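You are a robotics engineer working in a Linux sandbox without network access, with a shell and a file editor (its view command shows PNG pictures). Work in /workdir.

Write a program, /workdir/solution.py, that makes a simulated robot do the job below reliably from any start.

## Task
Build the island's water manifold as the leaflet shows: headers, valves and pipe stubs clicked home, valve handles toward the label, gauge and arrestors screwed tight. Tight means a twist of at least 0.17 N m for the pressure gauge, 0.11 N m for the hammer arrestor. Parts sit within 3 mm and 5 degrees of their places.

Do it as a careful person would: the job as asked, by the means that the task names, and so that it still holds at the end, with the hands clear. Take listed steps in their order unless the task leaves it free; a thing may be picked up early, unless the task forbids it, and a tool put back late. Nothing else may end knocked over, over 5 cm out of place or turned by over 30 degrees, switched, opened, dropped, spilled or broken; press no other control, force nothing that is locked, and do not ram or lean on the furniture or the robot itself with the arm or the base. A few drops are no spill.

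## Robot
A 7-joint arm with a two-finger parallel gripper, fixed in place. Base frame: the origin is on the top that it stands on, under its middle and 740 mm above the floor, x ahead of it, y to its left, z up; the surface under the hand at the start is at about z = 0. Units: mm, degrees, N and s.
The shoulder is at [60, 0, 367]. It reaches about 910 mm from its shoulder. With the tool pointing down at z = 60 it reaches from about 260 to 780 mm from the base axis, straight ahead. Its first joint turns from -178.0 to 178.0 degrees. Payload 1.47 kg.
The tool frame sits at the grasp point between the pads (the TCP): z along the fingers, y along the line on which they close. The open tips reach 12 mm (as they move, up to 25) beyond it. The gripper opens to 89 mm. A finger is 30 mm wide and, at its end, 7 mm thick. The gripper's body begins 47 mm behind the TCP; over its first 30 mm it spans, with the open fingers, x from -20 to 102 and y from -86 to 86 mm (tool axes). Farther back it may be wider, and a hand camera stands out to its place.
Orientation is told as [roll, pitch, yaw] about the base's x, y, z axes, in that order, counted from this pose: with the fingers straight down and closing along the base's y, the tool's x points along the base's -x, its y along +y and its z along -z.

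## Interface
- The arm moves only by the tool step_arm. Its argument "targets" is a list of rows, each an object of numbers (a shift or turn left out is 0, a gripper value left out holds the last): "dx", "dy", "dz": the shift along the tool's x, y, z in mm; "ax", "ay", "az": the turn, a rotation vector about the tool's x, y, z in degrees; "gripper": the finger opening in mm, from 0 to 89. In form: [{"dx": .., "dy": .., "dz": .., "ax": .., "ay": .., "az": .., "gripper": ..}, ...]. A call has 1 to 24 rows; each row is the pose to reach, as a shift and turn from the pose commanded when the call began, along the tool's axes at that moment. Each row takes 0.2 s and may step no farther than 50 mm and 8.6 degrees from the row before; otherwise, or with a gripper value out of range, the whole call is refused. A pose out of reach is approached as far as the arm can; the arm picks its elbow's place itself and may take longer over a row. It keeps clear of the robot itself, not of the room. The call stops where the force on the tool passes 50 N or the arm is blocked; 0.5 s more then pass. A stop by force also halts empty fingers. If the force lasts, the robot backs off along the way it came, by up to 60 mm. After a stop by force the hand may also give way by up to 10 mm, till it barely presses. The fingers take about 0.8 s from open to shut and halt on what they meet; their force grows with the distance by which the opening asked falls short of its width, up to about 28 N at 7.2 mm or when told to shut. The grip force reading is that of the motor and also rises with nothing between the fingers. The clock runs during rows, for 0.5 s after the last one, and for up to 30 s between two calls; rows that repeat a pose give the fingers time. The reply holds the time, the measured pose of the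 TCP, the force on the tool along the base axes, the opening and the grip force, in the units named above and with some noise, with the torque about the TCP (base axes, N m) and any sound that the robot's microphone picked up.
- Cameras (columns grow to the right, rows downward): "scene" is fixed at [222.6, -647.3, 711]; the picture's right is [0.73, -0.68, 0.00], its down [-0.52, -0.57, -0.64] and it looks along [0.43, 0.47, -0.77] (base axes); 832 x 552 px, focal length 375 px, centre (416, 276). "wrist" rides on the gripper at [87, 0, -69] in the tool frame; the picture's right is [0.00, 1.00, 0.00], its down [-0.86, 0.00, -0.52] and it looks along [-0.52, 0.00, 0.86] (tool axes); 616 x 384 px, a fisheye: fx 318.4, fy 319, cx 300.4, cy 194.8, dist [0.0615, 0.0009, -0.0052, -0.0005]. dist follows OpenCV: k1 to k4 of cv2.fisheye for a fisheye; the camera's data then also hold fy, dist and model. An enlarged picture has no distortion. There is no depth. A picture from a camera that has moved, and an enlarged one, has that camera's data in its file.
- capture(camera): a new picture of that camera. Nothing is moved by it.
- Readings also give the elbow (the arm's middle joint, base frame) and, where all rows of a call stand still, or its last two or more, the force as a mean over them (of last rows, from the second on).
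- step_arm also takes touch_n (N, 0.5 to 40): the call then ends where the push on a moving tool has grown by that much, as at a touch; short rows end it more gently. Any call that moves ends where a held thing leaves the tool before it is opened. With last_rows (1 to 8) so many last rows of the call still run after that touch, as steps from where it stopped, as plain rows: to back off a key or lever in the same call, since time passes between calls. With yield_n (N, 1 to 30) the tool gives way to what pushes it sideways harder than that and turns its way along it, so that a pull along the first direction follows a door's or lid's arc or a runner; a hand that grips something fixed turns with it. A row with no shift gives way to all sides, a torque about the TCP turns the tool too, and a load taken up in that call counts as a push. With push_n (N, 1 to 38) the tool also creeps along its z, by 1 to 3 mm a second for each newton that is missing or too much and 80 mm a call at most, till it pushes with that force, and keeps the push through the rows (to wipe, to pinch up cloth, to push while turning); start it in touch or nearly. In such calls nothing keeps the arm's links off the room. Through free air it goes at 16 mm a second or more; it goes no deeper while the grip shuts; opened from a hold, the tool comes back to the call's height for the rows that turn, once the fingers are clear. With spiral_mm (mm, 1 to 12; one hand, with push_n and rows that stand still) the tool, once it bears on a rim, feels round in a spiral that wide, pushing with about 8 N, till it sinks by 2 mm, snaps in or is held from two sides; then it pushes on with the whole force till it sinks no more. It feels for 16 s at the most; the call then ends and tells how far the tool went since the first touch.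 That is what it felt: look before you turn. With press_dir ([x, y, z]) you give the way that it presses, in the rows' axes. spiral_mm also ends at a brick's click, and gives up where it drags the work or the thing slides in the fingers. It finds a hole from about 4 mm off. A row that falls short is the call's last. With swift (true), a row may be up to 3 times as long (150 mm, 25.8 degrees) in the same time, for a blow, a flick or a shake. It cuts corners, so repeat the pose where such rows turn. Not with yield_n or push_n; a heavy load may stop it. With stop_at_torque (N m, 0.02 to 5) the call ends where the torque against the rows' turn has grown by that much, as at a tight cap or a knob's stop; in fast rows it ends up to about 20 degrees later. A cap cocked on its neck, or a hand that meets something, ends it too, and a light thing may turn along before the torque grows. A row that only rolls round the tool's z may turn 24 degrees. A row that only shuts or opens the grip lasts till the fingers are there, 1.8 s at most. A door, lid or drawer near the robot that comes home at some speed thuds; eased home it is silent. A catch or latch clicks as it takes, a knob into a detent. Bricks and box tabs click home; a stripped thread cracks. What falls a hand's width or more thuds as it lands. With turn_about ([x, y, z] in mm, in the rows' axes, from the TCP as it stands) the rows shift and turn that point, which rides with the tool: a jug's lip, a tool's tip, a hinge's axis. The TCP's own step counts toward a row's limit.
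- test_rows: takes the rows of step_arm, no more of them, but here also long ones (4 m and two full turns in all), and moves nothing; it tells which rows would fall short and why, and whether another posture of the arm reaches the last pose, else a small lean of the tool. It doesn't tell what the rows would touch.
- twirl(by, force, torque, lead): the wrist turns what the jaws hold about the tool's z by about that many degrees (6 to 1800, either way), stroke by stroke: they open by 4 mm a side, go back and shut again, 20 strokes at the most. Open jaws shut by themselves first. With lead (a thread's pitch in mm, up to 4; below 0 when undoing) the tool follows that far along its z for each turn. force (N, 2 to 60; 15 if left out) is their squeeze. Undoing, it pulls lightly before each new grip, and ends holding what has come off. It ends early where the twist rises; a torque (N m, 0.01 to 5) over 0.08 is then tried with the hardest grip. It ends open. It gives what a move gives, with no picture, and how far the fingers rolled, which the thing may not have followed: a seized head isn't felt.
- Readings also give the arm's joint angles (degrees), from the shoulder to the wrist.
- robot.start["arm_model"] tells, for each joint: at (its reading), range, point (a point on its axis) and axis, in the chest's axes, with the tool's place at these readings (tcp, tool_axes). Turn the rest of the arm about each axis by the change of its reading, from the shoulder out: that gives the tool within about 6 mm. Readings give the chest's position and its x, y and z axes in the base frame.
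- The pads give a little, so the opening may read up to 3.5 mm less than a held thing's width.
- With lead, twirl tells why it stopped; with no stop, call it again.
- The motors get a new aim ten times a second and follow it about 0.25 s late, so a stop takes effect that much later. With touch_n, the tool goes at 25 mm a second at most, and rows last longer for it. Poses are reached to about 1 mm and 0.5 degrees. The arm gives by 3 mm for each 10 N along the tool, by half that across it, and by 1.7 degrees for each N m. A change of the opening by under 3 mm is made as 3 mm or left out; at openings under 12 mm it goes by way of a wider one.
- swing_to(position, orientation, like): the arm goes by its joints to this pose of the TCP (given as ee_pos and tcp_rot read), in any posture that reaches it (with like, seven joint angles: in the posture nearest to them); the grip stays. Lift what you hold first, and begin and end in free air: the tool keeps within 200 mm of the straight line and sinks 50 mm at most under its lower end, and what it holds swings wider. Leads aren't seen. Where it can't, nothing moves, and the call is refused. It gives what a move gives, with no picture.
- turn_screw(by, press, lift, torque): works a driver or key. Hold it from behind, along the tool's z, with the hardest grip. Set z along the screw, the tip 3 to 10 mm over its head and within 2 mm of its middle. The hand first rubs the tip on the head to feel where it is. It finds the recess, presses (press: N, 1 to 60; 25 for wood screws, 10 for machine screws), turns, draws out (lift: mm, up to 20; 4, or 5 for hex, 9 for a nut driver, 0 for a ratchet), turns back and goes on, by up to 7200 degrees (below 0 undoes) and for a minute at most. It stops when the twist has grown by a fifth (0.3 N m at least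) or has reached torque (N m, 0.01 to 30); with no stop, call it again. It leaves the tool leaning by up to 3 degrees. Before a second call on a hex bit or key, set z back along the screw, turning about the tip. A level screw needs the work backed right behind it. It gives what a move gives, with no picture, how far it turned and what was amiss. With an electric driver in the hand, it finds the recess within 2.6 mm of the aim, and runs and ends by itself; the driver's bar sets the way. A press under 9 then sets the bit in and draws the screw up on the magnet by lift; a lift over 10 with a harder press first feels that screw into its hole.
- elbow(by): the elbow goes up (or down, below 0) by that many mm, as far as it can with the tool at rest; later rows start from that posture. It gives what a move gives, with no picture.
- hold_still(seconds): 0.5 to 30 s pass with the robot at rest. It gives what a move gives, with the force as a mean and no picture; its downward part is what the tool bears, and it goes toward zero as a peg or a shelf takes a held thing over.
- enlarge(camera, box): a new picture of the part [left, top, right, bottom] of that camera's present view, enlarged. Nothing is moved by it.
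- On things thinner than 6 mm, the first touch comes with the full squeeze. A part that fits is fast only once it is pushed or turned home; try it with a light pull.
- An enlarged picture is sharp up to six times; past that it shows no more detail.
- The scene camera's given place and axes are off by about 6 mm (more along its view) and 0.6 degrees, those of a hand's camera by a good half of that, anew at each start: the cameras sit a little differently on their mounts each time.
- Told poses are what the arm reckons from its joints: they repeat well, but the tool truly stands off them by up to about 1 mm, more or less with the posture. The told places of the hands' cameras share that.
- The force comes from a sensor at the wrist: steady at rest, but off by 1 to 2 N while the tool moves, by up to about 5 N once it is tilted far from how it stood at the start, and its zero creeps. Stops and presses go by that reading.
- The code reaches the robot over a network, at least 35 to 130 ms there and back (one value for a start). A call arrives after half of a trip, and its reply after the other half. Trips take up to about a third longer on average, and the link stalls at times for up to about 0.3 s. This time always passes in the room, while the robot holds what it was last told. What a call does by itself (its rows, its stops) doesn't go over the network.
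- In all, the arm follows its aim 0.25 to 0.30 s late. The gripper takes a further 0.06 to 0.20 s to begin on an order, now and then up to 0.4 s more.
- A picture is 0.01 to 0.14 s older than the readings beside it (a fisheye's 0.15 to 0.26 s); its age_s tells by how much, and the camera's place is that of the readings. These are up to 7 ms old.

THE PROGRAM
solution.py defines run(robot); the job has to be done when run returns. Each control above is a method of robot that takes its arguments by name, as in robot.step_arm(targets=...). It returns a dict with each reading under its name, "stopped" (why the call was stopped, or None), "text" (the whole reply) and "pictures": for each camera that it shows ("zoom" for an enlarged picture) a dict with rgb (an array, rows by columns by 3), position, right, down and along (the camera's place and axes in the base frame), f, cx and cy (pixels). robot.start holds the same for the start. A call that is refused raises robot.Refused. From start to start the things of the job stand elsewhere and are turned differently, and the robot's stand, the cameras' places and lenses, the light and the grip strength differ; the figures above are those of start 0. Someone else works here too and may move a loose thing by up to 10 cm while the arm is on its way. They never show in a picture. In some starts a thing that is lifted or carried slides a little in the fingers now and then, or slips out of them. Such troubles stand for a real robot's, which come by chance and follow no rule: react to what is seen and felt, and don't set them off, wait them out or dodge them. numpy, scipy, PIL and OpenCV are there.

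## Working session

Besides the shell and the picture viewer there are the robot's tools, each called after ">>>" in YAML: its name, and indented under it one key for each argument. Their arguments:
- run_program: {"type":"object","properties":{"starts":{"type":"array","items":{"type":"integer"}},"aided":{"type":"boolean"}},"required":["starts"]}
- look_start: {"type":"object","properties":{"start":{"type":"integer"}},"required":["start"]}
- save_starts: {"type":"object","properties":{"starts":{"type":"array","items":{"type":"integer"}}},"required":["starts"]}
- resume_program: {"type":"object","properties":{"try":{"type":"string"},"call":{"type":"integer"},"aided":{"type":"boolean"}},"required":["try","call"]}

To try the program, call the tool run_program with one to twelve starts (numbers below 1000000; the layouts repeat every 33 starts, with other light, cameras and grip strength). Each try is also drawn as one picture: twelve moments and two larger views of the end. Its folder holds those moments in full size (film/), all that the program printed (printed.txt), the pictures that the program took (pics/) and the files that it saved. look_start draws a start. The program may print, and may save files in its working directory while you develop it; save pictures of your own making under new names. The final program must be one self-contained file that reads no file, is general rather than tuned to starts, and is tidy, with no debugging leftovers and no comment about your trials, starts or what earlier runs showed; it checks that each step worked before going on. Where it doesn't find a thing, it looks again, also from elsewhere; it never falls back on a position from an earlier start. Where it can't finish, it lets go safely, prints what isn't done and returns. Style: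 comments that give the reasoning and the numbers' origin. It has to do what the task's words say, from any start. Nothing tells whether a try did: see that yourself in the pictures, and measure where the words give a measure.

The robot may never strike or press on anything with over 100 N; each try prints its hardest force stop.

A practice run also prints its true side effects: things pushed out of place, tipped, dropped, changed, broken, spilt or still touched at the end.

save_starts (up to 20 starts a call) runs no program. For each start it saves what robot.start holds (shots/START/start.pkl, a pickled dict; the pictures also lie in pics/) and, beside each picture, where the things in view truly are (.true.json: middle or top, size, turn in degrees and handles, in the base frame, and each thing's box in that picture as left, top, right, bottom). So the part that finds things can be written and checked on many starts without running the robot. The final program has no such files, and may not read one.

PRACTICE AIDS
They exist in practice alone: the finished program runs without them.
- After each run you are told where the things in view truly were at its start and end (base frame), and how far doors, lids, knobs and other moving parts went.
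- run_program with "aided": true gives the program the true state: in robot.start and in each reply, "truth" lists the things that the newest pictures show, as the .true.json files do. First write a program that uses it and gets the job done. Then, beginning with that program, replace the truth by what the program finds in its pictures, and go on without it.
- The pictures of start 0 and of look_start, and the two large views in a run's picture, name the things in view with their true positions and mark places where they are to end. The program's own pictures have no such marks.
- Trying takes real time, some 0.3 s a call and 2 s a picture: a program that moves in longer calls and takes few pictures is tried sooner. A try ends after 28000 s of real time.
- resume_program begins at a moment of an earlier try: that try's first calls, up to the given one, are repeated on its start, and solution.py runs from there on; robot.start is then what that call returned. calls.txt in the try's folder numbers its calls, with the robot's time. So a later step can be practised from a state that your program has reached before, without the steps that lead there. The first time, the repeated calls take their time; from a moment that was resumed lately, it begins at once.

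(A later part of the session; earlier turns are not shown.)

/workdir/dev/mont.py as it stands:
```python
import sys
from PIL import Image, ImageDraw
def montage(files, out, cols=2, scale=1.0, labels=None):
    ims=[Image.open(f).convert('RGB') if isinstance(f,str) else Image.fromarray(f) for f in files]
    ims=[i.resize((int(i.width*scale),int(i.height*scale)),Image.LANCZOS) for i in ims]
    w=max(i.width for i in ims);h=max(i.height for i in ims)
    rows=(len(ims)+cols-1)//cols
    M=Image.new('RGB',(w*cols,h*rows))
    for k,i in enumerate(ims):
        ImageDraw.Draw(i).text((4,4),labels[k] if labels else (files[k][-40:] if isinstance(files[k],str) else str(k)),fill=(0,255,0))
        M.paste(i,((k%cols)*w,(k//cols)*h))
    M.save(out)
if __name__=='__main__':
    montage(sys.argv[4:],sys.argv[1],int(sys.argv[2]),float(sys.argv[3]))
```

```bash
cd /workdir && cat src/80_job.py; cat dev/build.py dev/lib.py
```

```text
# ---------------------------------------------------------------------------------------------
# The job
# ---------------------------------------------------------------------------------------------

# How far each part goes into its seat, and how much of that way is free of force (measured).
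FITS = {"header": (21, 8), "gauge": (8, 8), "arrestor": (8, 8), "valve": (20, 6), "stub": (20, 16)}
# The twist that counts as tight, and the one aimed at: just short of the thread's end (N m).
TWISTS = {"gauge": (0.17, 0.29), "arrestor": (0.11, 0.19)}
THREAD = 4  # a screwed part sinks by this much
FIRM_PUSH = 38  # push fits take up to about 35 N


class Seat:
    """A place for a part, at an offset in the frame of the thing or the seat that carries it."""

    def __init__(self, kind, base, offset):
        self.kind, self.base, self.offset = kind, base, offset
        self.part, self.done, self.setbacks = None, False, 0

    @property
    def pose(self):
        return (self.base.part.pose if isinstance(self.base, Seat) else self.base.pose) @ self.offset

    @property
    def goals(self):
        """(cost, pose) pairs. A valve swivels when home, so its handle can be turned afterwards."""
        if self.kind.name == "header":
            return [(0, self.pose)]
        ends = (UPRIGHT, END_OVER_END) if self.kind.name in ("valve", "stub") else (UPRIGHT,)
        return [((2 + abs(spin) / 120) * (spin != 0 and self.kind.name == "valve"), self.pose @ turn(Z, spin) @ end)
                for spin in range(-160, 181, 20) for end in ends]


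def leaflet_steps(board):
    """The leaflet's steps 2 to 5, each as queues of seats; the queues of a step may take turns.

    The gauge comes before the arrestor next to it, which would be in the way of the turning
    fingers, and each row is filled away from its arrestor, so that the hand has the open side.
    """
    headers = {colour: Seat(HEADERS[colour], board, pose((HEADER_MIDDLE[colour], y, CLIP_FLOOR + TUBE_HEIGHT)))
               for colour, y in ROW.items()}

    def on(colour, kind, x, height):
        return Seat(kind, headers[colour], pose((x - HEADER_MIDDLE[colour], 0, height)) @ turn(Z, -90))

    def in_port(colour, kind, x):
        return on(colour, kind, x, PORT_TOP - FITS[kind.name][0] - kind.corners[:, 2].min())

    return [[[seat] for seat in headers.values()],
            [[in_port("blue", GAUGE, PORTS["blue"][0]), in_port("blue", ARRESTOR, PORTS["blue"][1])],
             [in_port("red", ARRESTOR, PORTS["red"][0])]],
            [[on(colour, VALVES[colour], x, SPIGOT_TOP + 10) for x in SPIGOTS[colour]] for colour in ROW],
            [[on(colour, STUBS[colour], x, SPIGOT_TOP + 60) for x in SPIGOTS[colour]] for colour in ROW]]


class Job(Bench):
    """The building of the manifold."""

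    # ----- getting a part to its seat -----

    def loose(self, kind):
        return [thing for thing in self.things if thing.kind is kind and not thing.built]

    def easiest(self, seats):
        """The (seat, part) that can be joined most easily; one that needs a layover if none can at once."""
        pairs = [(seat, thing) for seat in seats for thing in self.loose(seat.kind)]
        if not pairs:
            raise Setback(f"no {seats[0].kind} can be found")
        best = (np.inf, min(pairs, key=lambda pair: pair[1].mishaps))
        for seat, thing in pairs:
            plan = self.space(thing).transfer(thing.kind, thing.pose, seat.goals)
            cost = plan[0] + 2 * thing.mishaps if plan else np.inf
            best = min(best, (cost, (seat, thing)), key=lambda entry: entry[0])
            if cost < 1.5:
                break
        return best[1]

    def fetch(self, seat, thing):
        """Takes the part, and is True if it can go to its seat. Else it eases the next try."""
        view = self.inspect(thing)
        space = self.space(thing)
        direct = space.transfer(thing.kind, thing.pose, seat.goals)
        note("plan", thing.kind, thing.place, direct and direct[0], "t", _N[0])  #DBG
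        if not direct or direct[0] > 5.5:
            layovers = space.layovers(thing, seat.goals)
            plan = space.transfer(thing.kind, thing.pose, layovers)
            note("  layover", plan and (round(plan[0], 1), plan[3][:3, 3]))  #DBG
            if plan and (not direct or plan[0] + 3 < direct[0]):
                self.pick(thing, plan[1], plan[2], view)
                self.set_down(layovers)
                return False
        if direct:
            self.pick(thing, direct[1], direct[2], view)
            return True
        self.make_room(thing)
        return False

    def make_room(self, thing):
        """Moves away a loose part that keeps the hand from this one."""
        fixed = [other for other in self.others(thing) if other.built or other.kind.name not in FITS]
        space, options = Space(fixed), []
        for grasp in grasps(thing.kind, thing.pose):
            stance = space.stance(thing.pose @ grasp.pose, grasp.width)
            if stance and leaves_room(thing.kind, grasp):
                hand = carry(stance.tool, np.vstack(hand_points(stance.opening)))
                blockers = [other for other in self.others(thing) if other not in fixed
                            and min(other.gap(hand + stance.way * out).min() for out in (0, 30, 60)) < 6]
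                options += [(len(blockers) + (grasp.cost + stance.cost) / 4, blockers)] if blockers else []
        for _, blockers in sorted(options, key=lambda entry: entry[0])[:3]:
            for blocker in blockers:
                self.move_aside(blocker)
                return
        raise Setback(f"the hand can't get at the {thing.kind}")

    def move_aside(self, thing):
        view = self.inspect(thing)
        space = self.space(thing)
        places = space.layovers(thing, [])
        plan = space.transfer(thing.kind, thing.pose, places)
        if not plan:
            raise Setback(f"the {thing.kind} is in the way and can't be moved")
        self.pick(thing, plan[1], plan[2], view)
        self.set_down(places)

    def insert(self, seat):
        """Puts the held part into its seat, pushes it in as far as the grip allows, and lets go."""
        arm, thing = self.arm, self.held
        depth, free = FITS[thing.kind.name]
        goal, stance = self.bring(seat.goals, depth + 14)
        T = goal @ inverse(self.hold)
        arm.settle(shifted(T, Z * (depth + 4)))
        arm.rest()
        unloaded, snaps = arm.force, arm.snaps
        down = (arm.tool[:3, :3].T @ -Z).tolist()

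        def height():
            return arm.tool[2, 3] - T[2, 3]

        arm.shift(-Z * (height() - depth + free), 1.2, touch_n=5)
        note("  insert", thing.kind, "h", height(), "of", depth, "F", arm.force - unloaded, off(T, arm.tool), "tilt", angle_between(T[:3, 2], -Z))  #DBG
        if height() > depth - 4:
            arm.call("step_arm", targets=[{}] * 3, push_n=10, spiral_mm=4, press_dir=down)
            note("  spiralled h", height(), "F", arm.force - unloaded, off(T, arm.tool))  #DBG
            if height() > depth - 4:
                raise Setback(f"the {thing.kind} does not find its way in")
        self.still_held()
        if thing.kind.name not in TWISTS:
            # The arm gives by 0.3 mm/N along the tool and half that across; the grip slips near 28 N.
            give = 0.15 * (1 + T[2, 2] ** 2)
            for push in (12, 20, 27):
                if arm.snaps == snaps or height() > 1.5:
                    arm.shift(-Z * max(0, height() + give * (push - (arm.force - unloaded)[2])), 1.5)
                    note("  push", push, "h", height(), "F", arm.force - unloaded, arm.snaps - snaps)  #DBG
            arm.shift(Z * give * max(0, (arm.force - unloaded)[2] - 3), 2)
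        self.let_go(stance)
        # It is in its seat, at whatever turn about its axis it was brought.
        thing.pose, thing.built, thing.clicked = goal, True, arm.snaps > snaps
        if goal[2, 2] < 0:
            thing.pose = goal @ END_OVER_END
        seat.part = thing

    # ----- making it fast -----

    def press(self, thing, point):
        """Presses on a point of a part with the shut fingertips, which can't slip as a grip does."""
        arm = self.arm
        plan = self.space(thing).stroke(frame(point + Z * fingertip(0), -Z, X), 0, 1)
        if not plan:
            raise Setback(f"no room to press the {thing.kind} home")
        T, joints, _ = plan
        self.travel(joints)
        arm.grip(0)
        arm.settle(shifted(T, Z * 22))
        snaps = arm.snaps
        arm.shift(-Z * 25, 1.5, touch_n=4)
        note("  touch", off(T, arm.tool), arm.force)  #DBG
        arm.call("step_arm", targets=[{}] * 8, push_n=FIRM_PUSH)
        note("  pressed", off(T, arm.tool), arm.force, arm.snaps - snaps)  #DBG
        proud = arm.tool[2, 3] - T[2, 3]
        arm.shift(Z * 55, 10)
        return arm.snaps > snaps or proud < 1

    def grip_for_turning(self, thing, wanted):
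        """Brings the open fingers round a built-in part from above. Returns the pose and the stroke."""
        width, holds = HOLDS[thing.kind.name]
        T = frame(thing.place, Z, X) @ slanted(0, holds[0][1], 0, width, 1)
        plan = self.space(thing).stroke(T, width, wanted)
        if not plan:
            raise Setback(f"no room to turn the {thing.kind}")
        T, joints, angle = plan
        self.travel(joints)
        self.arm.grip(width + 10)
        self.arm.settle(shifted(T, Z * 24))
        self.arm.settle(T)
        note("  turning", thing.kind, angle, self.arm.joints.round())  #DBG
        return T, angle

    def turn_tool(self, angle, step, sink=0.0, **options):
        count = int(abs(angle) / step) + 1
        self.arm.call("step_arm", targets=[{"az": angle * (i + 1) / count, "dz": sink * (i + 1) / count}
                                           for i in range(count)], **options)

    def tighten(self, thing):
        """Screws a part in by strokes till the wrist feels the twist that is aimed at."""
        arm = self.arm
        needed, aim = TWISTS[thing.kind.name]
        width = HOLDS[thing.kind.name][0]
        T, span = self.grip_for_turning(thing, 150)
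        total, held_back, careful = 0, 0, 0
        # The thread takes three turns; twice that many mean that it has not caught.
        while total < 2200:
            arm.rest()
            unloaded, zero = arm.force, arm.torque[2]
            arm.grip(0)
            if abs(arm.width - width) > 4:
                arm.grip(width + 10)
                raise Setback(f"the {thing.kind} is not between the fingers")
            start, turned, twist = arm.tool, 0, 0
            while turned < span - 4 and twist < aim:
                before = turned
                if careful:
                    self.turn_tool(3, 3.1)
                else:
                    self.turn_tool(span - turned, 12, 1.2 * (turned == 0), stop_at_torque=0.9 * needed + 0.02)
                turned = (rotation_vector(inverse(start) @ arm.tool)[2] + 30) % 360 - 30
                twist = arm.torque[2] - zero
                # A stop by torque comes late and backs off, so the end is felt for in small steps.
                careful = 8 if arm.stopped or twist > 0.6 * needed else max(0, careful - 1)
                held_back += twist > 1.3 * needed
                note("  stroke", round(total + turned), twist, "F", arm.force - unloaded, "z", arm.tool[2, 3] - T[2, 3])  #DBG
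                if "blocked" in str(arm.stopped) or held_back > 12 or turned < before - 30:
                    break
            total += max(turned, 20)
            if twist >= aim or held_back > 12:
                self.turn_tool(-1.7 * twist, 3)  # the arm is wound up by 1.7 degrees per N m
                arm.grip(width + 10)
                arm.shift(Z * 45, 8, touch_n=12)
                thing.pose = shifted(thing.pose, -Z * THREAD)
                return
            # A tool that turns off the part's axis is pushed aside, by 6.7 N for each mm.
            swing = (turn(-Z, turned) - np.eye(4))[:2, :2]
            if turned > 50:
                offset = np.linalg.solve(swing, (arm.force - unloaded)[:2] / 6.7)
                T = shifted(T, np.r_[np.clip(-0.6 * offset, -1, 1), 0])
            arm.grip(width + 10)
            self.turn_tool(-turned, 23)
            arm.move(T)
        arm.shift(Z * 45, 8, touch_n=12)
        raise Setback(f"the {thing.kind} turns without getting tight")

    def measure(self, thing):
        """Looks at a built-in part from close by. Returns its pose as seen, or None if it isn't there."""
        kind, T = thing.kind, thing.pose
        others = neighbours(self.others(thing), kind, T)
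        freedoms = [(X, None, 2), (Y, None, 2), (Z, None, 2), (X, T[:3, 3], 1), (Y, T[:3, 3], 1),
                    (Z, T[:3, 3], 8 if kind.name == "valve" else 0.3)]
        views = []
        for side in (0, 120, 240):
            bearing = azimuth(T[:3, 0]) + side + (90 if kind.name == "header" else 20)
            views.append(self.go_and_look(thing.place, 150 + kind.radius / 2, kind.radius + 15, bearing=bearing))
            fitted, met = fit(views, kind.solids, T, freedoms, 6, others)
            note("  measure", kind, len(views), met, off(T, fitted))  #DBG
            if met > CONFIRMED and len(views) > (kind.name == "header"):
                return fitted
        return None

    def aim_handle(self, seat, seen):
        """Turns a valve on its spigot till its handle points to the label."""
        arm, thing = self.arm, seat.part
        for _ in range(6):
            spin = (azimuth(seen[:3, 0]) - azimuth(seat.pose[:3, 0]) + 180) % 360 - 180
            thing.pose = seat.pose @ turn(Z, spin)
            note("  spin", spin)  #DBG
            if abs(spin) < 2:
                return
            _, angle = self.grip_for_turning(thing, spin)
            arm.grip(0)
            start = arm.tool
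            self.turn_tool(angle, 8, stop_at_torque=0.3)
            thing.pose = thing.pose @ turn(-Z, rotation_vector(inverse(start) @ arm.tool)[2])
            arm.grip(arm.width + 10)
            arm.shift(Z * 45, 8, touch_n=12)
            seen = thing.pose if abs(spin - angle) > 10 else self.measure(thing)
            if seen is None:
                break
        raise Setback(f"the handle of a {thing.kind} does not come round to the label")

    def make_fast(self, seat):
        """Checks that the part is in its seat, and clicks it home or screws it tight."""
        thing, name = seat.part, seat.kind.name
        if name not in TWISTS and not thing.clicked:
            tops = ([(x - HEADER_MIDDLE[thing.kind.colour], 0, 18.5) for x in CLIPS[thing.kind.colour]]
                    if name == "header" else [Z * thing.kind.corners[:, 2].max()])
            thing.clicked = all([self.press(thing, carry(thing.pose, top)) for top in tops])
        seen = self.measure(thing)
        if seen is None or np.linalg.norm((seen - thing.pose)[:3, 3]) > 6:
            seat.part, thing.built = None, False
            self.forget(thing)
            raise Setback(f"the {thing.kind} has not stayed in its seat")
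        if name in TWISTS:
            self.tighten(thing)
        elif not thing.clicked:
            raise Setback(f"the {thing.kind} does not click home")
        elif name == "valve":
            self.aim_handle(seat, seen)
        elif name == "header":
            # The clips fix all but its place along them.
            thing.pose = seat.pose @ pose(X * carry(inverse(seat.pose), seen[:3, 3])[0])
        seat.done = True

    # ----- the whole -----

    def advance(self, seats):
        """Does the next thing toward filling one of these seats."""
        seat = next((seat for seat in seats if seat.part), None)
        thing = None
        try:
            if seat is None:
                seat = seats[0]
                self.restock(KINDS if self.traces else [seat.kind for seat in seats if not self.loose(seat.kind)])
                seat, thing = self.easiest(seats)
                if not self.fetch(seat, thing):
                    seat.setbacks += 0.5
                    return
                self.insert(seat)
            self.make_fast(seat)
            note("DONE", seat.kind, "t", _N[0], "cpu", time.process_time())  #DBG
        except (Setback, self.arm.robot.Refused) as setback:
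            note("SETBACK", seat.kind, setback, "t", _N[0])  #DBG
            seat.setbacks += 1
            seat.trouble = setback
            if thing:
                thing.mishaps += 1
            self.recover()

    def build(self, steps):
        for queues in steps:
            while True:
                waiting = [[seat for seat in queue if not seat.done and seat.setbacks < 8
                            and (not isinstance(seat.base, Seat) or seat.base.done)] for queue in queues]
                seats = [queue[0] for queue in waiting if queue]
                if not seats:
                    break
                pickle.dump(self.snapshot(steps), open(f"state_{_N[0]:.1f}.pkl", "wb"))  #DBG
                self.advance(seats)

    def snapshot(self, steps):  #DBG
        seats = [s for qs in steps for q in qs for s in q]  #DBG
        return dict(mount=self.arm.mount, grey=self.arm.grey, traces=self.traces, things=[(KINDS.index(t.kind), t.pose, t.built, t.clicked) for t in self.things],  #DBG
                    seats=[(s.part and self.things.index(s.part), s.done) for s in seats])  #DBG


def run(robot):
    try:  #DBG
        job = Job(robot)
        job.survey()
        steps = leaflet_steps(job.things[0])
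        job.build(steps)
        left = [seat for queues in steps for queue in queues for seat in queue if not seat.done]
        print("not done:", [str(seat.kind) for seat in left])
    except Exception:  #DBG
        note(traceback.format_exc())  #DBG
        print(traceback.format_exc()[-300:])  #DBG
import sys,glob
src=''.join(open(f).read() for f in sorted(glob.glob('/workdir/src/*.py')))
if 'final' in sys.argv: src=''.join(l for l in src.splitlines(True) if '#DBG' not in l)
open('/workdir/solution.py','w').write(src); compile(src,'s','exec'); print(len(src.splitlines()),'lines')
import sys,glob,json,pickle,os
sys.path.insert(0,'/workdir/dev')
import numpy as np
from PIL import Image
from mont import montage
np.set_printoptions(precision=2,suppress=True,linewidth=170)
for _f in sorted(glob.glob('/workdir/src/*.py')):
    exec(compile(open(_f).read(),_f,'exec'))
def load(path):
    path=path[:-4] if path.endswith('.png') else path
    d=json.load(open(path+'.json')); d['rgb']=np.array(Image.open(path+'.png').convert('RGB'))
    if 'dist' in d: d['dist']=np.array(d['dist'])
    return d
def fixpose(f): return pose(f[:3],Rotation.from_rotvec(f[3:6],degrees=True).as_matrix())
def draw(view,things,im=None,scale=1,reach=1.5,colour=None):
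    if im is None: im=cv2.resize(np.uint8(np.clip(view.rgb,0,255)),None,fx=scale,fy=scale,interpolation=cv2.INTER_CUBIC)
    for solids,T in things:
        o=Outline(view,solids,T).search(reach)
        if not len(o.points): continue
        good=(o.strength>.5)&(abs(o.misfit(T))<np.maximum(.8,1.3/o.scale))
        for p,g in zip((o.expected+.5)*scale-.5,good): cv2.circle(im,(int(p[0]*8),int(p[1]*8)),8 if view.bend is None else 4,colour or ((0,255,0) if g else (255,0,255)),-1,cv2.LINE_AA,3)
    return im
def ortho(s,O,U,V,ur,vr,sc,grid=10):
    u=np.arange(ur[0],ur[1],1/sc);v=np.arange(vr[1],vr[0],-1/sc)
    P=np.array(O)+u[None,:,None]*np.array(U)+v[:,None,None]*np.array(V)
    m=s.pixels(P).astype(np.float32); im=np.uint8(np.clip(cv2.remap(s.rgb,m[...,0],m[...,1],cv2.INTER_CUBIC),0,255))
    if grid:
        o=im.copy()
        for g in np.arange(np.ceil(ur[0]/grid)*grid,ur[1],grid): x=int(round((g-ur[0])*sc)); cv2.line(o,(x,0),(x,len(v)),(0,255,0),1)
        for g in np.arange(np.ceil(vr[0]/grid)*grid,vr[1],grid): y=int(round((vr[1]-g)*sc)); cv2.line(o,(0,y),(len(u),y),(0,255,0),1)
        im=cv2.addWeighted(im,.7,o,.3,0); k=max(1,int(np.ceil(35/(grid*sc))))*grid
        for g in np.arange(np.ceil(ur[0]/k)*k,ur[1],k): cv2.putText(im,f'{g:.0f}',(int((g-ur[0])*sc)+1,len(v)-3),0,.4,(255,255,0))
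        for g in np.arange(np.ceil(vr[0]/k)*k,vr[1],k): cv2.putText(im,f'{g:.0f}',(1,int((vr[1]-g)*sc)-1),0,.4,(255,255,0))
    return im
def shapefit(views,build,par,place,pp,doubts=None,reaches=(4,3,2,1.5,1.5),mountfree=False,log=True):
    """fit shape parameters (dict) and pose parameters (array; place(pp)->T, may set view poses)"""
    from scipy.optimize import least_squares
    keys=list(par); x0=np.r_[[par[k] for k in keys],pp]; x=x0.copy(); n=len(keys)
    for r in reaches:
        S=build(dict(zip(keys,x[:n]))); T=place(x[n:])
        os_=[Outline(v,S,T).search(r) for v in views]
        C=np.vstack([s.corners for s in S]); D=[]
        for i in range(n):
            y=x[:n].copy(); y[i]+=.01; D.append((np.vstack([s.corners for s in build(dict(zip(keys,y)))])-C)/.01)
        D=np.array(D); own=np.concatenate([[i]*len(s.corners) for i,s in enumerate(S)]); col=np.array([S[i].colour for i in own])
        M=[]
        for o in os_:
            m=np.zeros((n,len(o.points),3))
            for j,p in enumerate(o.points):
                best=(9,)
                for i,s in enumerate(S):
                    if s.colour!=o.palette[j] or abs((s.planes[:,:3]@p+s.planes[:,3]).max())>.05: continue
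                    idx=np.where(own==i)[0]; d=C[idx]-p; L=np.linalg.norm(d,axis=1)+1e-9; c=(d/L[:,None])@(d/L[:,None]).T
                    a,b=np.unravel_index(c.argmin(),c.shape)
                    if c[a,b]<best[0]: best=(c[a,b],idx[a],idx[b],L[b]/(L[a]+L[b]))
                if len(best)>1: m[:,j]=D[:,best[1]]*best[3]+D[:,best[2]]*(1-best[3])
            M.append(m)
        base=[o.points.copy() for o in os_]; xb=x.copy()
        def res(y):
            T=place(y[n:]); out=[]
            for o,b,m in zip(os_,base,M):
                o.points=b+np.tensordot(y[:n]-xb[:n],m,1); out.append(o.misfit(T)*np.sqrt(o.weights*o.strength*np.minimum(1,o.scale/2)))
            return np.concatenate(out+[(y-x0)*.03])
        s=least_squares(res,x,loss='cauchy',f_scale=r/6); x=s.x
    print({k:round(float(v),2) for k,v in zip(keys,x[:n])},x[n:],'support',round(support(os_,place(x[n:])),2),'med',np.median(abs(s.fun[s.fun!=0])).round(3))
    return build(dict(zip(keys,x[:n]))),place(x[n:]),x[n:]
def truth(s):
    out={}
    for c in ('scene','wrist'):
        d=json.load(open(f'/workdir/shots/{s%33}/pics/000_{c}.true.json'))
        for t in d['things']: out[(t['name'],tuple(t['centre']))]=t
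    return list(out.values())
def survey_pics(run): return [load(f) for f in sorted(glob.glob(f'/workdir/runs/{run}/pics/*_wrist.png'))[1:7]]
MOUNT=pose([87,0,-69],np.c_[[0,1,0],[-.856,0,-.517],[-.517,0,.856]])
def mkview(p,mount=np.eye(4),grey=np.ones(3),w=88,tool=None):
    if tool is None:
        told=pose(p['position'],Rotation.from_matrix(np.c_[p['right'],p['down'],p['along']]).as_matrix()); tool=told@inverse(MOUNT)
    return View(p,tool,mount,grey,[(finger_shapes(w),tool),(STAND,np.eye(4))])
COL={'blue':(60,110,255),'red':(230,40,40),'copper':(200,110,60),'brass':(220,190,60),'wood':(190,160,110),'white':(240,240,240),'black':(20,20,20),'plain':(150,150,150)}
def topdown(things,extra=(),x=(-150,850),y=(-900,800),sc=0.45,title=''):
    im=np.full((int((x[1]-x[0])*sc),int((y[1]-y[0])*sc),3),100,np.uint8)
    S=[(s.colour,carry(T,s.corners)) for solids,T in [t.body for t in things]+[(STAND[:3],np.eye(4))]+list(extra) for s in solids]
    for c,P in sorted(S,key=lambda e:e[1][:,2].max()):
        h=cv2.convexHull(np.int32(np.c_[(y[1]-P[:,1]),(x[1]-P[:,0])]*sc*16)); cv2.fillConvexPoly(im,h,COL[c],cv2.LINE_AA,4)
    cv2.putText(im,title,(5,15),0,.5,(255,255,0)); return im
def rested(t):
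    if t.kind is not BOARD:
        R=max(t.kind.rests,key=lambda R:R[2,:3]@t.pose[2,:3]); a=np.argmin(abs(R[2,:3])); t.pose=pose([*t.place[:2],0])@turn(Z,azimuth(t.pose[:3,a])-azimuth(R[:3,a]))@R
    return t
def layout(r): return [rested(Thing(KINDS[i],T)) for i,T in pickle.load(open(f'/tmp/k{r}.pkl','rb'))]
```

```bash
cd /workdir && python3 dev/build.py
```

```text
2135 lines
```

>>> run_program:
  starts: [0]

```text
start 0: the program ran to its end; ended at 710 s after 451 calls; force stops 0; side effects: none; picture: runs/030_start0/film.png
truly, at the start (base frame, mm): cold header middle [355.0, 150.0, 31.0], turned -2.0 degrees; hot header middle [281.0, 221.0, 31.0], turned -4.0 degrees; hammer arrestor middle [294.0, 121.0, 12.0], turned -80.0 degrees; hammer arrestor middle [464.0, 254.0, 13.0], turned -53.0 degrees; pressure gauge middle [353.0, 407.0, 26.0], turned -11.0 degrees; blue valve middle [415.0, -298.0, 13.0], turned 64.0 degrees; blue valve middle [280.0, -329.0, 13.0], turned -110.0 degrees; blue valve middle [412.0, -233.0, 13.0], turned 144.0 degrees; red valve middle [543.0, -411.0, 13.0], turned -157.0 degrees; red valve middle [396.0, -110.0, 13.0], turned -5.0 degrees; blue pipe stub middle [118.0, -429.0, 48.0], turned -102.0 degrees; blue pipe stub middle [216.0, -450.0, 48.0], turned -102.0 degrees; blue pipe stub middle [314.0, -471.0, 48.0], turned -102.0 degrees; red pipe stub middle [167.0, -439.0, 48.0], turned -102.0 degrees; red pipe stub middle [265.0, -460.0, 48.0], turned -102.0 degrees; gauge holder middle [310.0, 315.0, 12.0], turned -90.0 degrees
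truly, at the end (base frame, mm): cold header middle [215.0, -104.0, 53.0], turned -90.0 degrees; hot header middle [315.0, -140.0, 52.0], turned -90.0 degrees; hammer arrestor middle [294.0, 121.0, 12.0], turned -80.0 degrees; hammer arrestor middle [315.0, -57.0, 109.0], turned 44.0 degrees; blue valve middle [415.0, -298.0, 13.0], turned 64.0 degrees; blue valve middle [280.0, -329.0, 13.0], turned -110.0 degrees; blue valve middle [412.0, -233.0, 13.0], turned 144.0 degrees; red valve middle [307.0, -235.0, 93.0], turned -90.0 degrees; red valve middle [307.0, -175.0, 93.0], turned -89.0 degrees; blue pipe stub middle [118.0, -428.0, 48.0], turned -102.0 degrees; blue pipe stub middle [216.0, -450.0, 48.0], turned -102.0 degrees; blue pipe stub middle [314.0, -471.0, 48.0], turned -102.0 degrees; red pipe stub middle [315.0, -236.0, 143.0], turned -60.0 degrees; red pipe stub middle [316.0, -176.0, 143.0], turned -48.0 degrees; manifold leaflet middle [564.0, -126.0, 133.0], turned -90.0 degrees; pipe holder middle [216.0, -450.0, 15.0], turned -102.0 degrees
not done: ['blue header', 'gauge', 'arrestor', 'blue valve', 'blue valve', 'blue valve', 'blue stub', 'blue stub', 'blue stub']
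```

```bash
cd /workdir && cut -c1-220 runs/030_start0/log.txt | grep -v candidate | head -150
```

```text
calibrated 0.76 [ 2.1 -0.2 -3.2] [ 1.2  1.1 -0.6] [ 254.7 -111.3   17.4]
found leaflet 1 of 1 [ 467. -127.   -0.]
found blue header 1 of 1 [355. 150.  21.]
found red header 1 of 1 [281. 221.  21.]
found pipe holder 1 of 1 [ 215. -452.    1.]
found gauge holder 1 of 1 [310. 314.  -1.]
found blue valve 3 of 3 [ 406. -230.   13.] [ 419. -292.   13.] [ 277. -337.   13.]
found red valve 2 of 2 [ 404. -112.   13.] [ 536. -415.   13.]
found blue stub 3 of 3 [ 314. -473.   47.] [ 216. -451.   47.] [ 118. -430.   47.]
found red stub 2 of 2 [ 265. -463.   46.] [ 167. -441.   47.]
found arrestor 2 of 2 [295. 121.  11.] [465. 254.  11.]
found gauge 1 of 1 [353. 410.  23.]
calibrated 0.83 [ 1.4  0.7 -4.1] [ 2.7  2.2 -0.4] [ 254.9 -111.1   17.6]
mount [ 1.4  0.7 -4.1] [ 2.7  2.2 -0.4] board [ 254.9 -111.1   17.6] -90.00 grey [106. 102.  92.]
plan red header [281.2 219.6  21. ] 0.14 t 97.20
  pick red header [281.3 220.   21. ] alone d=[ 0.3  0.5 -0. ] r=[-0.  -0.2  0.1] both d=[ 0.1  0.4 -0. ] r=[-0.  -0.1  0.1]
  gripped 28.40 of 28.40 aim [ 0.1 -0.2 -0.3] F [-0.2  0.5  0.8] tilt 0.04 open 34
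  hold red header 1 0 0.54 tool d [ 0.9  0.2 -0.1] r [-0.5 -0.1  0.1]
  hold red header 3 0 0.71 tool d [2.  0.2 4. ] r [-0.1  3.6  0.1]
  hold red header 3 -12 0.53 tool d [ 0.3  0.1 -2.8] r [ 1.3 -2.4  0.2]
  hold red header 3 12 0.67 tool d [2.1 0.1 3.8] r [-0.   3.7  0.1]
  hold red header 3 -25 0.46 tool d [-2.6  0.2 -9.8] r [  1.3 -11.5  -0.2]
  hold red header 3 25 0.30 tool d [ 0.2 -0.1  2.1] r [ 3.7 19.3  0.7]
  insert red header h 12.38 of 21 F [-0.1  0.1 -0. ] d=[ 0.1 -0.8 12.4] r=[ 0.2 -0.1  0.1] tilt 3.55
  push 12 h -2.22 F [-0.1  1.2  6.1] 0
  push 20 h -2.32 F [-1.1  2.1 10.4] 0
  push 27 h -2.42 F [-2.4  2.7 19. ] 0
   ! 162.60 step_arm {'touch_n': 4} {'stopped': 'stopped in row 16: the force on the tool changed by as much as was asked; the commanded pose now lies on the r'}
  touch d=[ 0.6 -0.   2.3] r=[-0.   0.2  0.4] [-0.1  0.2  0.8]
   ! 164.80 step_arm {'push_n': 38} {'heard': 'snap'}
  pressed d=[0.4 0.4 1. ] r=[0.  0.  0.4] [-10.    4.3  33.5] 1
   ! 179.10 step_arm {'touch_n': 4} {'stopped': 'stopped in row 16: the force on the tool changed by as much as was asked; the commanded pose now lies on the r'}
  touch d=[-0.7  0.2  1.3] r=[-0.1  0.  -0. ] [-0.4  0.4  0.9]
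  pressed d=[-0.7  0.1  1.1] r=[ 0.   0.1 -0. ] [-9.9  7.5 33.5] 0
  measure red header 1 0.82 d=[ 0.5 -0.   0.8] r=[ 0.3  0.4 -0.1]
  measure red header 2 0.81 d=[-0.2  0.5 -0.2] r=[ 0.1 -0.1 -0. ]
SETBACK red header the red header does not click home t 193.50
   ! 213.00 step_arm {'touch_n': 4} {'stopped': 'stopped in row 16: the force on the tool changed by as much as was asked; the commanded pose now lies on the r'}
  touch d=[ 0.3 -0.   1.2] r=[ 0.1  0.2 -0.1] [-0.3  0.3  0.8]
  pressed d=[ 0.3 -0.   1. ] r=[ 0.   0.1 -0.1] [-10.6   4.5  34.2] 0
   ! 229.70 step_arm {'touch_n': 4} {'stopped': 'stopped in row 16: the force on the tool changed by as much as was asked; the commanded pose now lies on the r'}
  touch d=[-0.8  0.8  1.2] r=[-0.  -0.1 -0. ] [0.1 0.5 0.9]
  pressed d=[-0.7  0.8  1. ] r=[ 0.1 -0.  -0. ] [-9.1  7.9 33.8] 0
  measure red header 1 0.81 d=[ 0.4 -0.1  0.7] r=[ 0.3  0.4 -0.1]
  measure red header 2 0.80 d=[-0.2  0.6 -0.2] r=[ 0.1 -0.3 -0. ]
DONE red header t 243.80 cpu 76.91
plan blue header [354.9 149.9  21. ] 1.92 t 250.00
  pick blue header [355.1 149.4  21. ] alone d=[ 0.3 -0.8  0. ] r=[0.1 0.  0.1] both d=[ 0.1 -0.6 -0. ] r=[0. 0. 0.]
  gripped 28.40 of 28.40 aim [0.1 0.  0.4] F [-0.2  1.1  0.7] tilt 20.01 open 34
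  hold blue header 1 0 0.53 tool d [0.8 0.  0.7] r [ 0.3  0.5 -0.1]
  hold blue header 3 0 0.54 tool d [1.3 0.  0.6] r [ 0.3  0.7 -0.1]
  hold blue header 3 -12 0.56 tool d [1.2 0.  0.6] r [ 0.4  0.6 -0.2]
  hold blue header 3 12 0.41 tool d [ 4.4  0.7 11.5] r [-3.2 10.3  0.9]
  hold blue header 3 -25 0.08 tool d [ 0.4 -0.6 -7. ] r [ -4.7 -22.6   2.9]
  hold blue header 3 25 0.00 tool d [ 8.3  0.  11.5] r [ 0. 25. -0.]
  insert blue header h 13.10 of 21 F [0.2 0.1 0.1] d=[ 0.   0.1 13.1] r=[-0.1  0.3 -0. ] tilt 20.49
  push 12 h 0.50 F [-1.   2.2 16.2] 0
  push 20 h 0.40 F [-1.7  2.3 20.1] 0
  push 27 h -0.30 F [-2.   2.9 26.9] 0
SETBACK blue header no room to press the blue header home t 299.60
SETBACK blue header no room to press the blue header home t 303.70
SETBACK blue header no room to press the blue header home t 305.10
SETBACK blue header no room to press the blue header home t 306.50
SETBACK blue header no room to press the blue header home t 306.50
SETBACK blue header no room to press the blue header home t 306.50
SETBACK blue header no room to press the blue header home t 306.50
SETBACK blue header no room to press the blue header home t 306.50
plan arrestor [463.7 252.8   6.7] 1.82 t 318.60
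  pick arrestor [463.7 252.6  12.3] alone d=[ 0.  -0.2  5.7] r=[-5.9  9.4 -0.6] both d=[ 0.  -0.2  5.7] r=[-5.9  9.4 -0.6]
  gripped 24.80 of 25 aim [ 0.2  0.2 -0.3] F [0.2 0.7 0.2] tilt 41.02 open 31
  hold arrestor 1 0 0.67 tool d [ 1.3  0.4 -2. ] r [-0.2 -0.2  0.1]
  hold arrestor 3 0 0.80 tool d [ 2.4  0.5 -3.5] r [-0.2  0.1  0.1]
   ! 359.00 step_arm {'touch_n': 5} {'stopped': 'stopped in row 11: the force on the tool changed by as much as was asked; the commanded pose now lies on the r'}
  insert arrestor h 0.28 of 8 F [-1.3 -1.8  1.5] d=[-1.  -0.9  0.3] r=[-0.  -0.  -0.1] tilt 50.08
  measure arrestor 1 0.93 d=[-0.3 -0.7  0.2] r=[0.1 0.1 0. ]
  turning arrestor 150 [-13. -23.   0. 170.  -0.  34.   2.]
  stroke 150 0.02 F [-1.3  0.   3.5] z -0.73
  stroke 301 0.02 F [0.1 4.  3. ] z -0.83
  stroke 451 0.03 F [-3.2  3.5  4.4] z -0.33
  stroke 601 0.00 F [-1.   0.9  3. ] z 0.27
  stroke 751 0.03 F [-1.2  0.   3. ] z -0.53
  stroke 902 0.03 F [-1.5  0.1  3.2] z -0.33
  stroke 1051 0.07 F [0.4 3.4 2.3] z 0.37
  stroke 1055 0.08 F [ 0. -0. -0.] z 0.87
  stroke 1057 0.10 F [0.1 0.1 0.1] z 0.87
  stroke 1060 0.13 F [-0.1 -0.4  0.2] z 0.87
  stroke 1063 0.16 F [-0.1 -0.2  0.2] z 0.87
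  stroke 1066 0.16 F [ 0.  -0.  -0.1] z 0.87
  stroke 1069 0.19 F [-0.2 -0.5 -0. ] z 0.77
DONE arrestor t 458.30 cpu 93.65
plan red valve [ 403.4 -112.1   13.1] 1.20 t 469.20
  pick red valve [ 403.6 -112.2   13.2] alone d=[ 0.4 -0.2 -0. ] r=[ 0.1 -0.3  0. ] both d=[ 0.2 -0.1  0. ] r=[ 0.1  0.6 -0.1]
  gripped 24.80 of 26.30 aim [0.1 0.1 0.4] F [0.  1.1 0.5] tilt 30.07 open 32
  hold red valve 1 0 0.78 tool d [-0.3  0.2 -2.2] r [0.1 0.7 0.4]
   ! 508.20 step_arm {'touch_n': 5} {'stopped': 'stopped in row 9: the force on the tool changed by as much as was asked; the commanded pose now lies on the ro'}
  insert red valve h 16.73 of 20 F [ 0.1 -0.2 -0.5] d=[-0.  -0.7 16.7] r=[-0.1  0.1  0.1] tilt 60.74
   ! 512.60 step_arm {'push_n': 10, 'spiral_mm': 4} {'stopped': 'stopped in row 3: it sank and bears again, or is held from two sides; the commanded pose is now the measured o'}
   spiral: t: 512.6 | ee_pos: [314.7, -193.5, 129.8] | tcp_rot: [-0.5, -61.1, 88.5] | force: [0.9, 0.5, 1.8] | mean force: [0.08, -0.29, 5.55] | torque: [-0.24, -0.02, 0.01] | width: 24.8 | gripper_force: 28.0 | joint an
  spiralled h 5.03 F [-0.2 -1.5  5.1] d=[ 0.2 -1.2  5. ] r=[ 0.4 -0.   0.2]
  push 12 h 3.73 F [-2.2  1.1 17.6] 0
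   ! 515.40 step_arm  {'heard': 'snap'}
  push 20 h -0.17 F [-2.6  1.2 16.7] 1
  measure red valve 1 0.74 d=[-0.3 -1.1  0.7] r=[0.2 0.5 0.4]
  spin 0.39
DONE red valve t 529.00 cpu 100.34
plan red valve [ 535.6 -414.7   13.2] 4.45 t 539.10
  pick red valve [ 535.5 -414.9   12.6] alone d=[-0.3 -1.2  0. ] r=[0.2 0.2 0.2] both d=[-0.1 -0.2 -0.5] r=[-0.1  0.6 -0. ]
  gripped 24.80 of 26.30 aim [-0.1 -0.6 -1.2] F [0.1 1.5 1.7] tilt 27.99 open 32
  hold red valve 1 0 0.65 tool d [ 0.1 -0.1  0.3] r [0.1 0.2 0. ]
  hold red valve 3 0 0.65 tool d [-0.2 -0.1  0.6] r [ 0.3  0.1 -0.1]
  hold red valve 3 -12 0.63 tool d [-0.9 -0.2  1. ] r [ 0.3 -1.   0. ]
  hold red valve 3 12 0.55 tool d [ 1.1 -0.   0.1] r [-0.6  2.9  0.2]
  hold red valve 3 -25 0.56 tool d [-2.3 -0.1  2. ] r [-0.1 -3.9  0.2]
  hold red valve 3 25 0.52 tool d [ 3.9 -0.1 -0.2] r [ 0.4  9.5 -0. ]
  insert red valve h 13.99 of 20 F [-0.2  0.1  1.6] d=[-0.5 -0.4 14. ] r=[-0.2  0.  -0.1] tilt 69.84
   ! 583.00 step_arm  {'heard': 'snap'}
  push 12 h 1.89 F [-1.3 -1.3 11.6] 1
  push 20 h 1.49 F [-3.1 -1.7 20.8] 1
  measure red valve 1 0.74 d=[-0.1 -0.8  0.5] r=[0.3 0.2 0.6]
  spin 0.56
DONE red valve t 595.60 cpu 102.93
plan red stub [ 264.8 -461.3   48. ] 0.28 t 598.60
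  pick red stub [ 265.1 -462.2   47.9] alone d=[ 0.4 -1.4 -0. ] r=[ 0.1 -0.   4.1] both d=[ 0.2 -1.  -0.1] r=[ 0.1 -0.   9.2]
  gripped 15.70 of 16 aim [ 0.   0.1 -0.2] F [0.2 1.2 0.7] tilt 0.00 open 22
  hold red stub 1 0 0.93 tool d [-0.8  0.3 -0.2] r [-0.2 -0.5 -0. ]
  insert red stub h 4.44 of 20 F [ 0.3 -0.4 -0.1] d=[ 0.2 -0.3  4.4] r=[0.1 0.  0. ] tilt 0.51
  push 12 h 1.74 F [-1.9  1.3 12.9] 0
  push 20 h 1.54 F [-1.5  2.6 18.5] 0
   ! 639.00 step_arm  {'heard': 'snap'}
  push 27 h 0.24 F [-3.2  3.2 25.1] 1
  measure red stub 1 0.98 d=[ 1.1 -1.3 -0.2] r=[ 0.4  0.4 -0. ]
DONE red stub t 649.90 cpu 104.26
plan red stub [ 167.1 -439.8   48. ] 0.13 t 655.30
  pick red stub [ 167.2 -440.6   47.9] alone d=[ 0.7 -1.  -0. ] r=[ 0.1 -0.  -2.9] both d=[ 0.1 -0.8 -0.1] r=[-0.1  0.  -0.5]
  gripped 15.70 of 16 aim [ 0.5  0.1 -0.7] F [0.4 1.  1. ] tilt 0.01 open 22
  hold red stub 1 0 0.93 tool d [-0.5  0.3 -0. ] r [-0.1 -0.3 -0. ]
  insert red stub h 3.48 of 20 F [ 0.  -0.2  0.3] d=[-0.5 -0.2  3.5] r=[-0.  -0.3 -0.1] tilt 0.30
  push 12 h 2.28 F [-1.9  1.7 10.9] 0
  push 20 h 1.68 F [-2.9  3.  20.5] 0
   ! 699.00 step_arm  {'heard': 'snap'}
  push 27 h 0.48 F [-2.1  4.6 24.3] 1
  measure red stub 1 0.98 d=[ 0.9 -1.6  0. ] r=[ 0.3  0.3 -0. ]
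DONE red stub t 710.10 cpu 105.61
```

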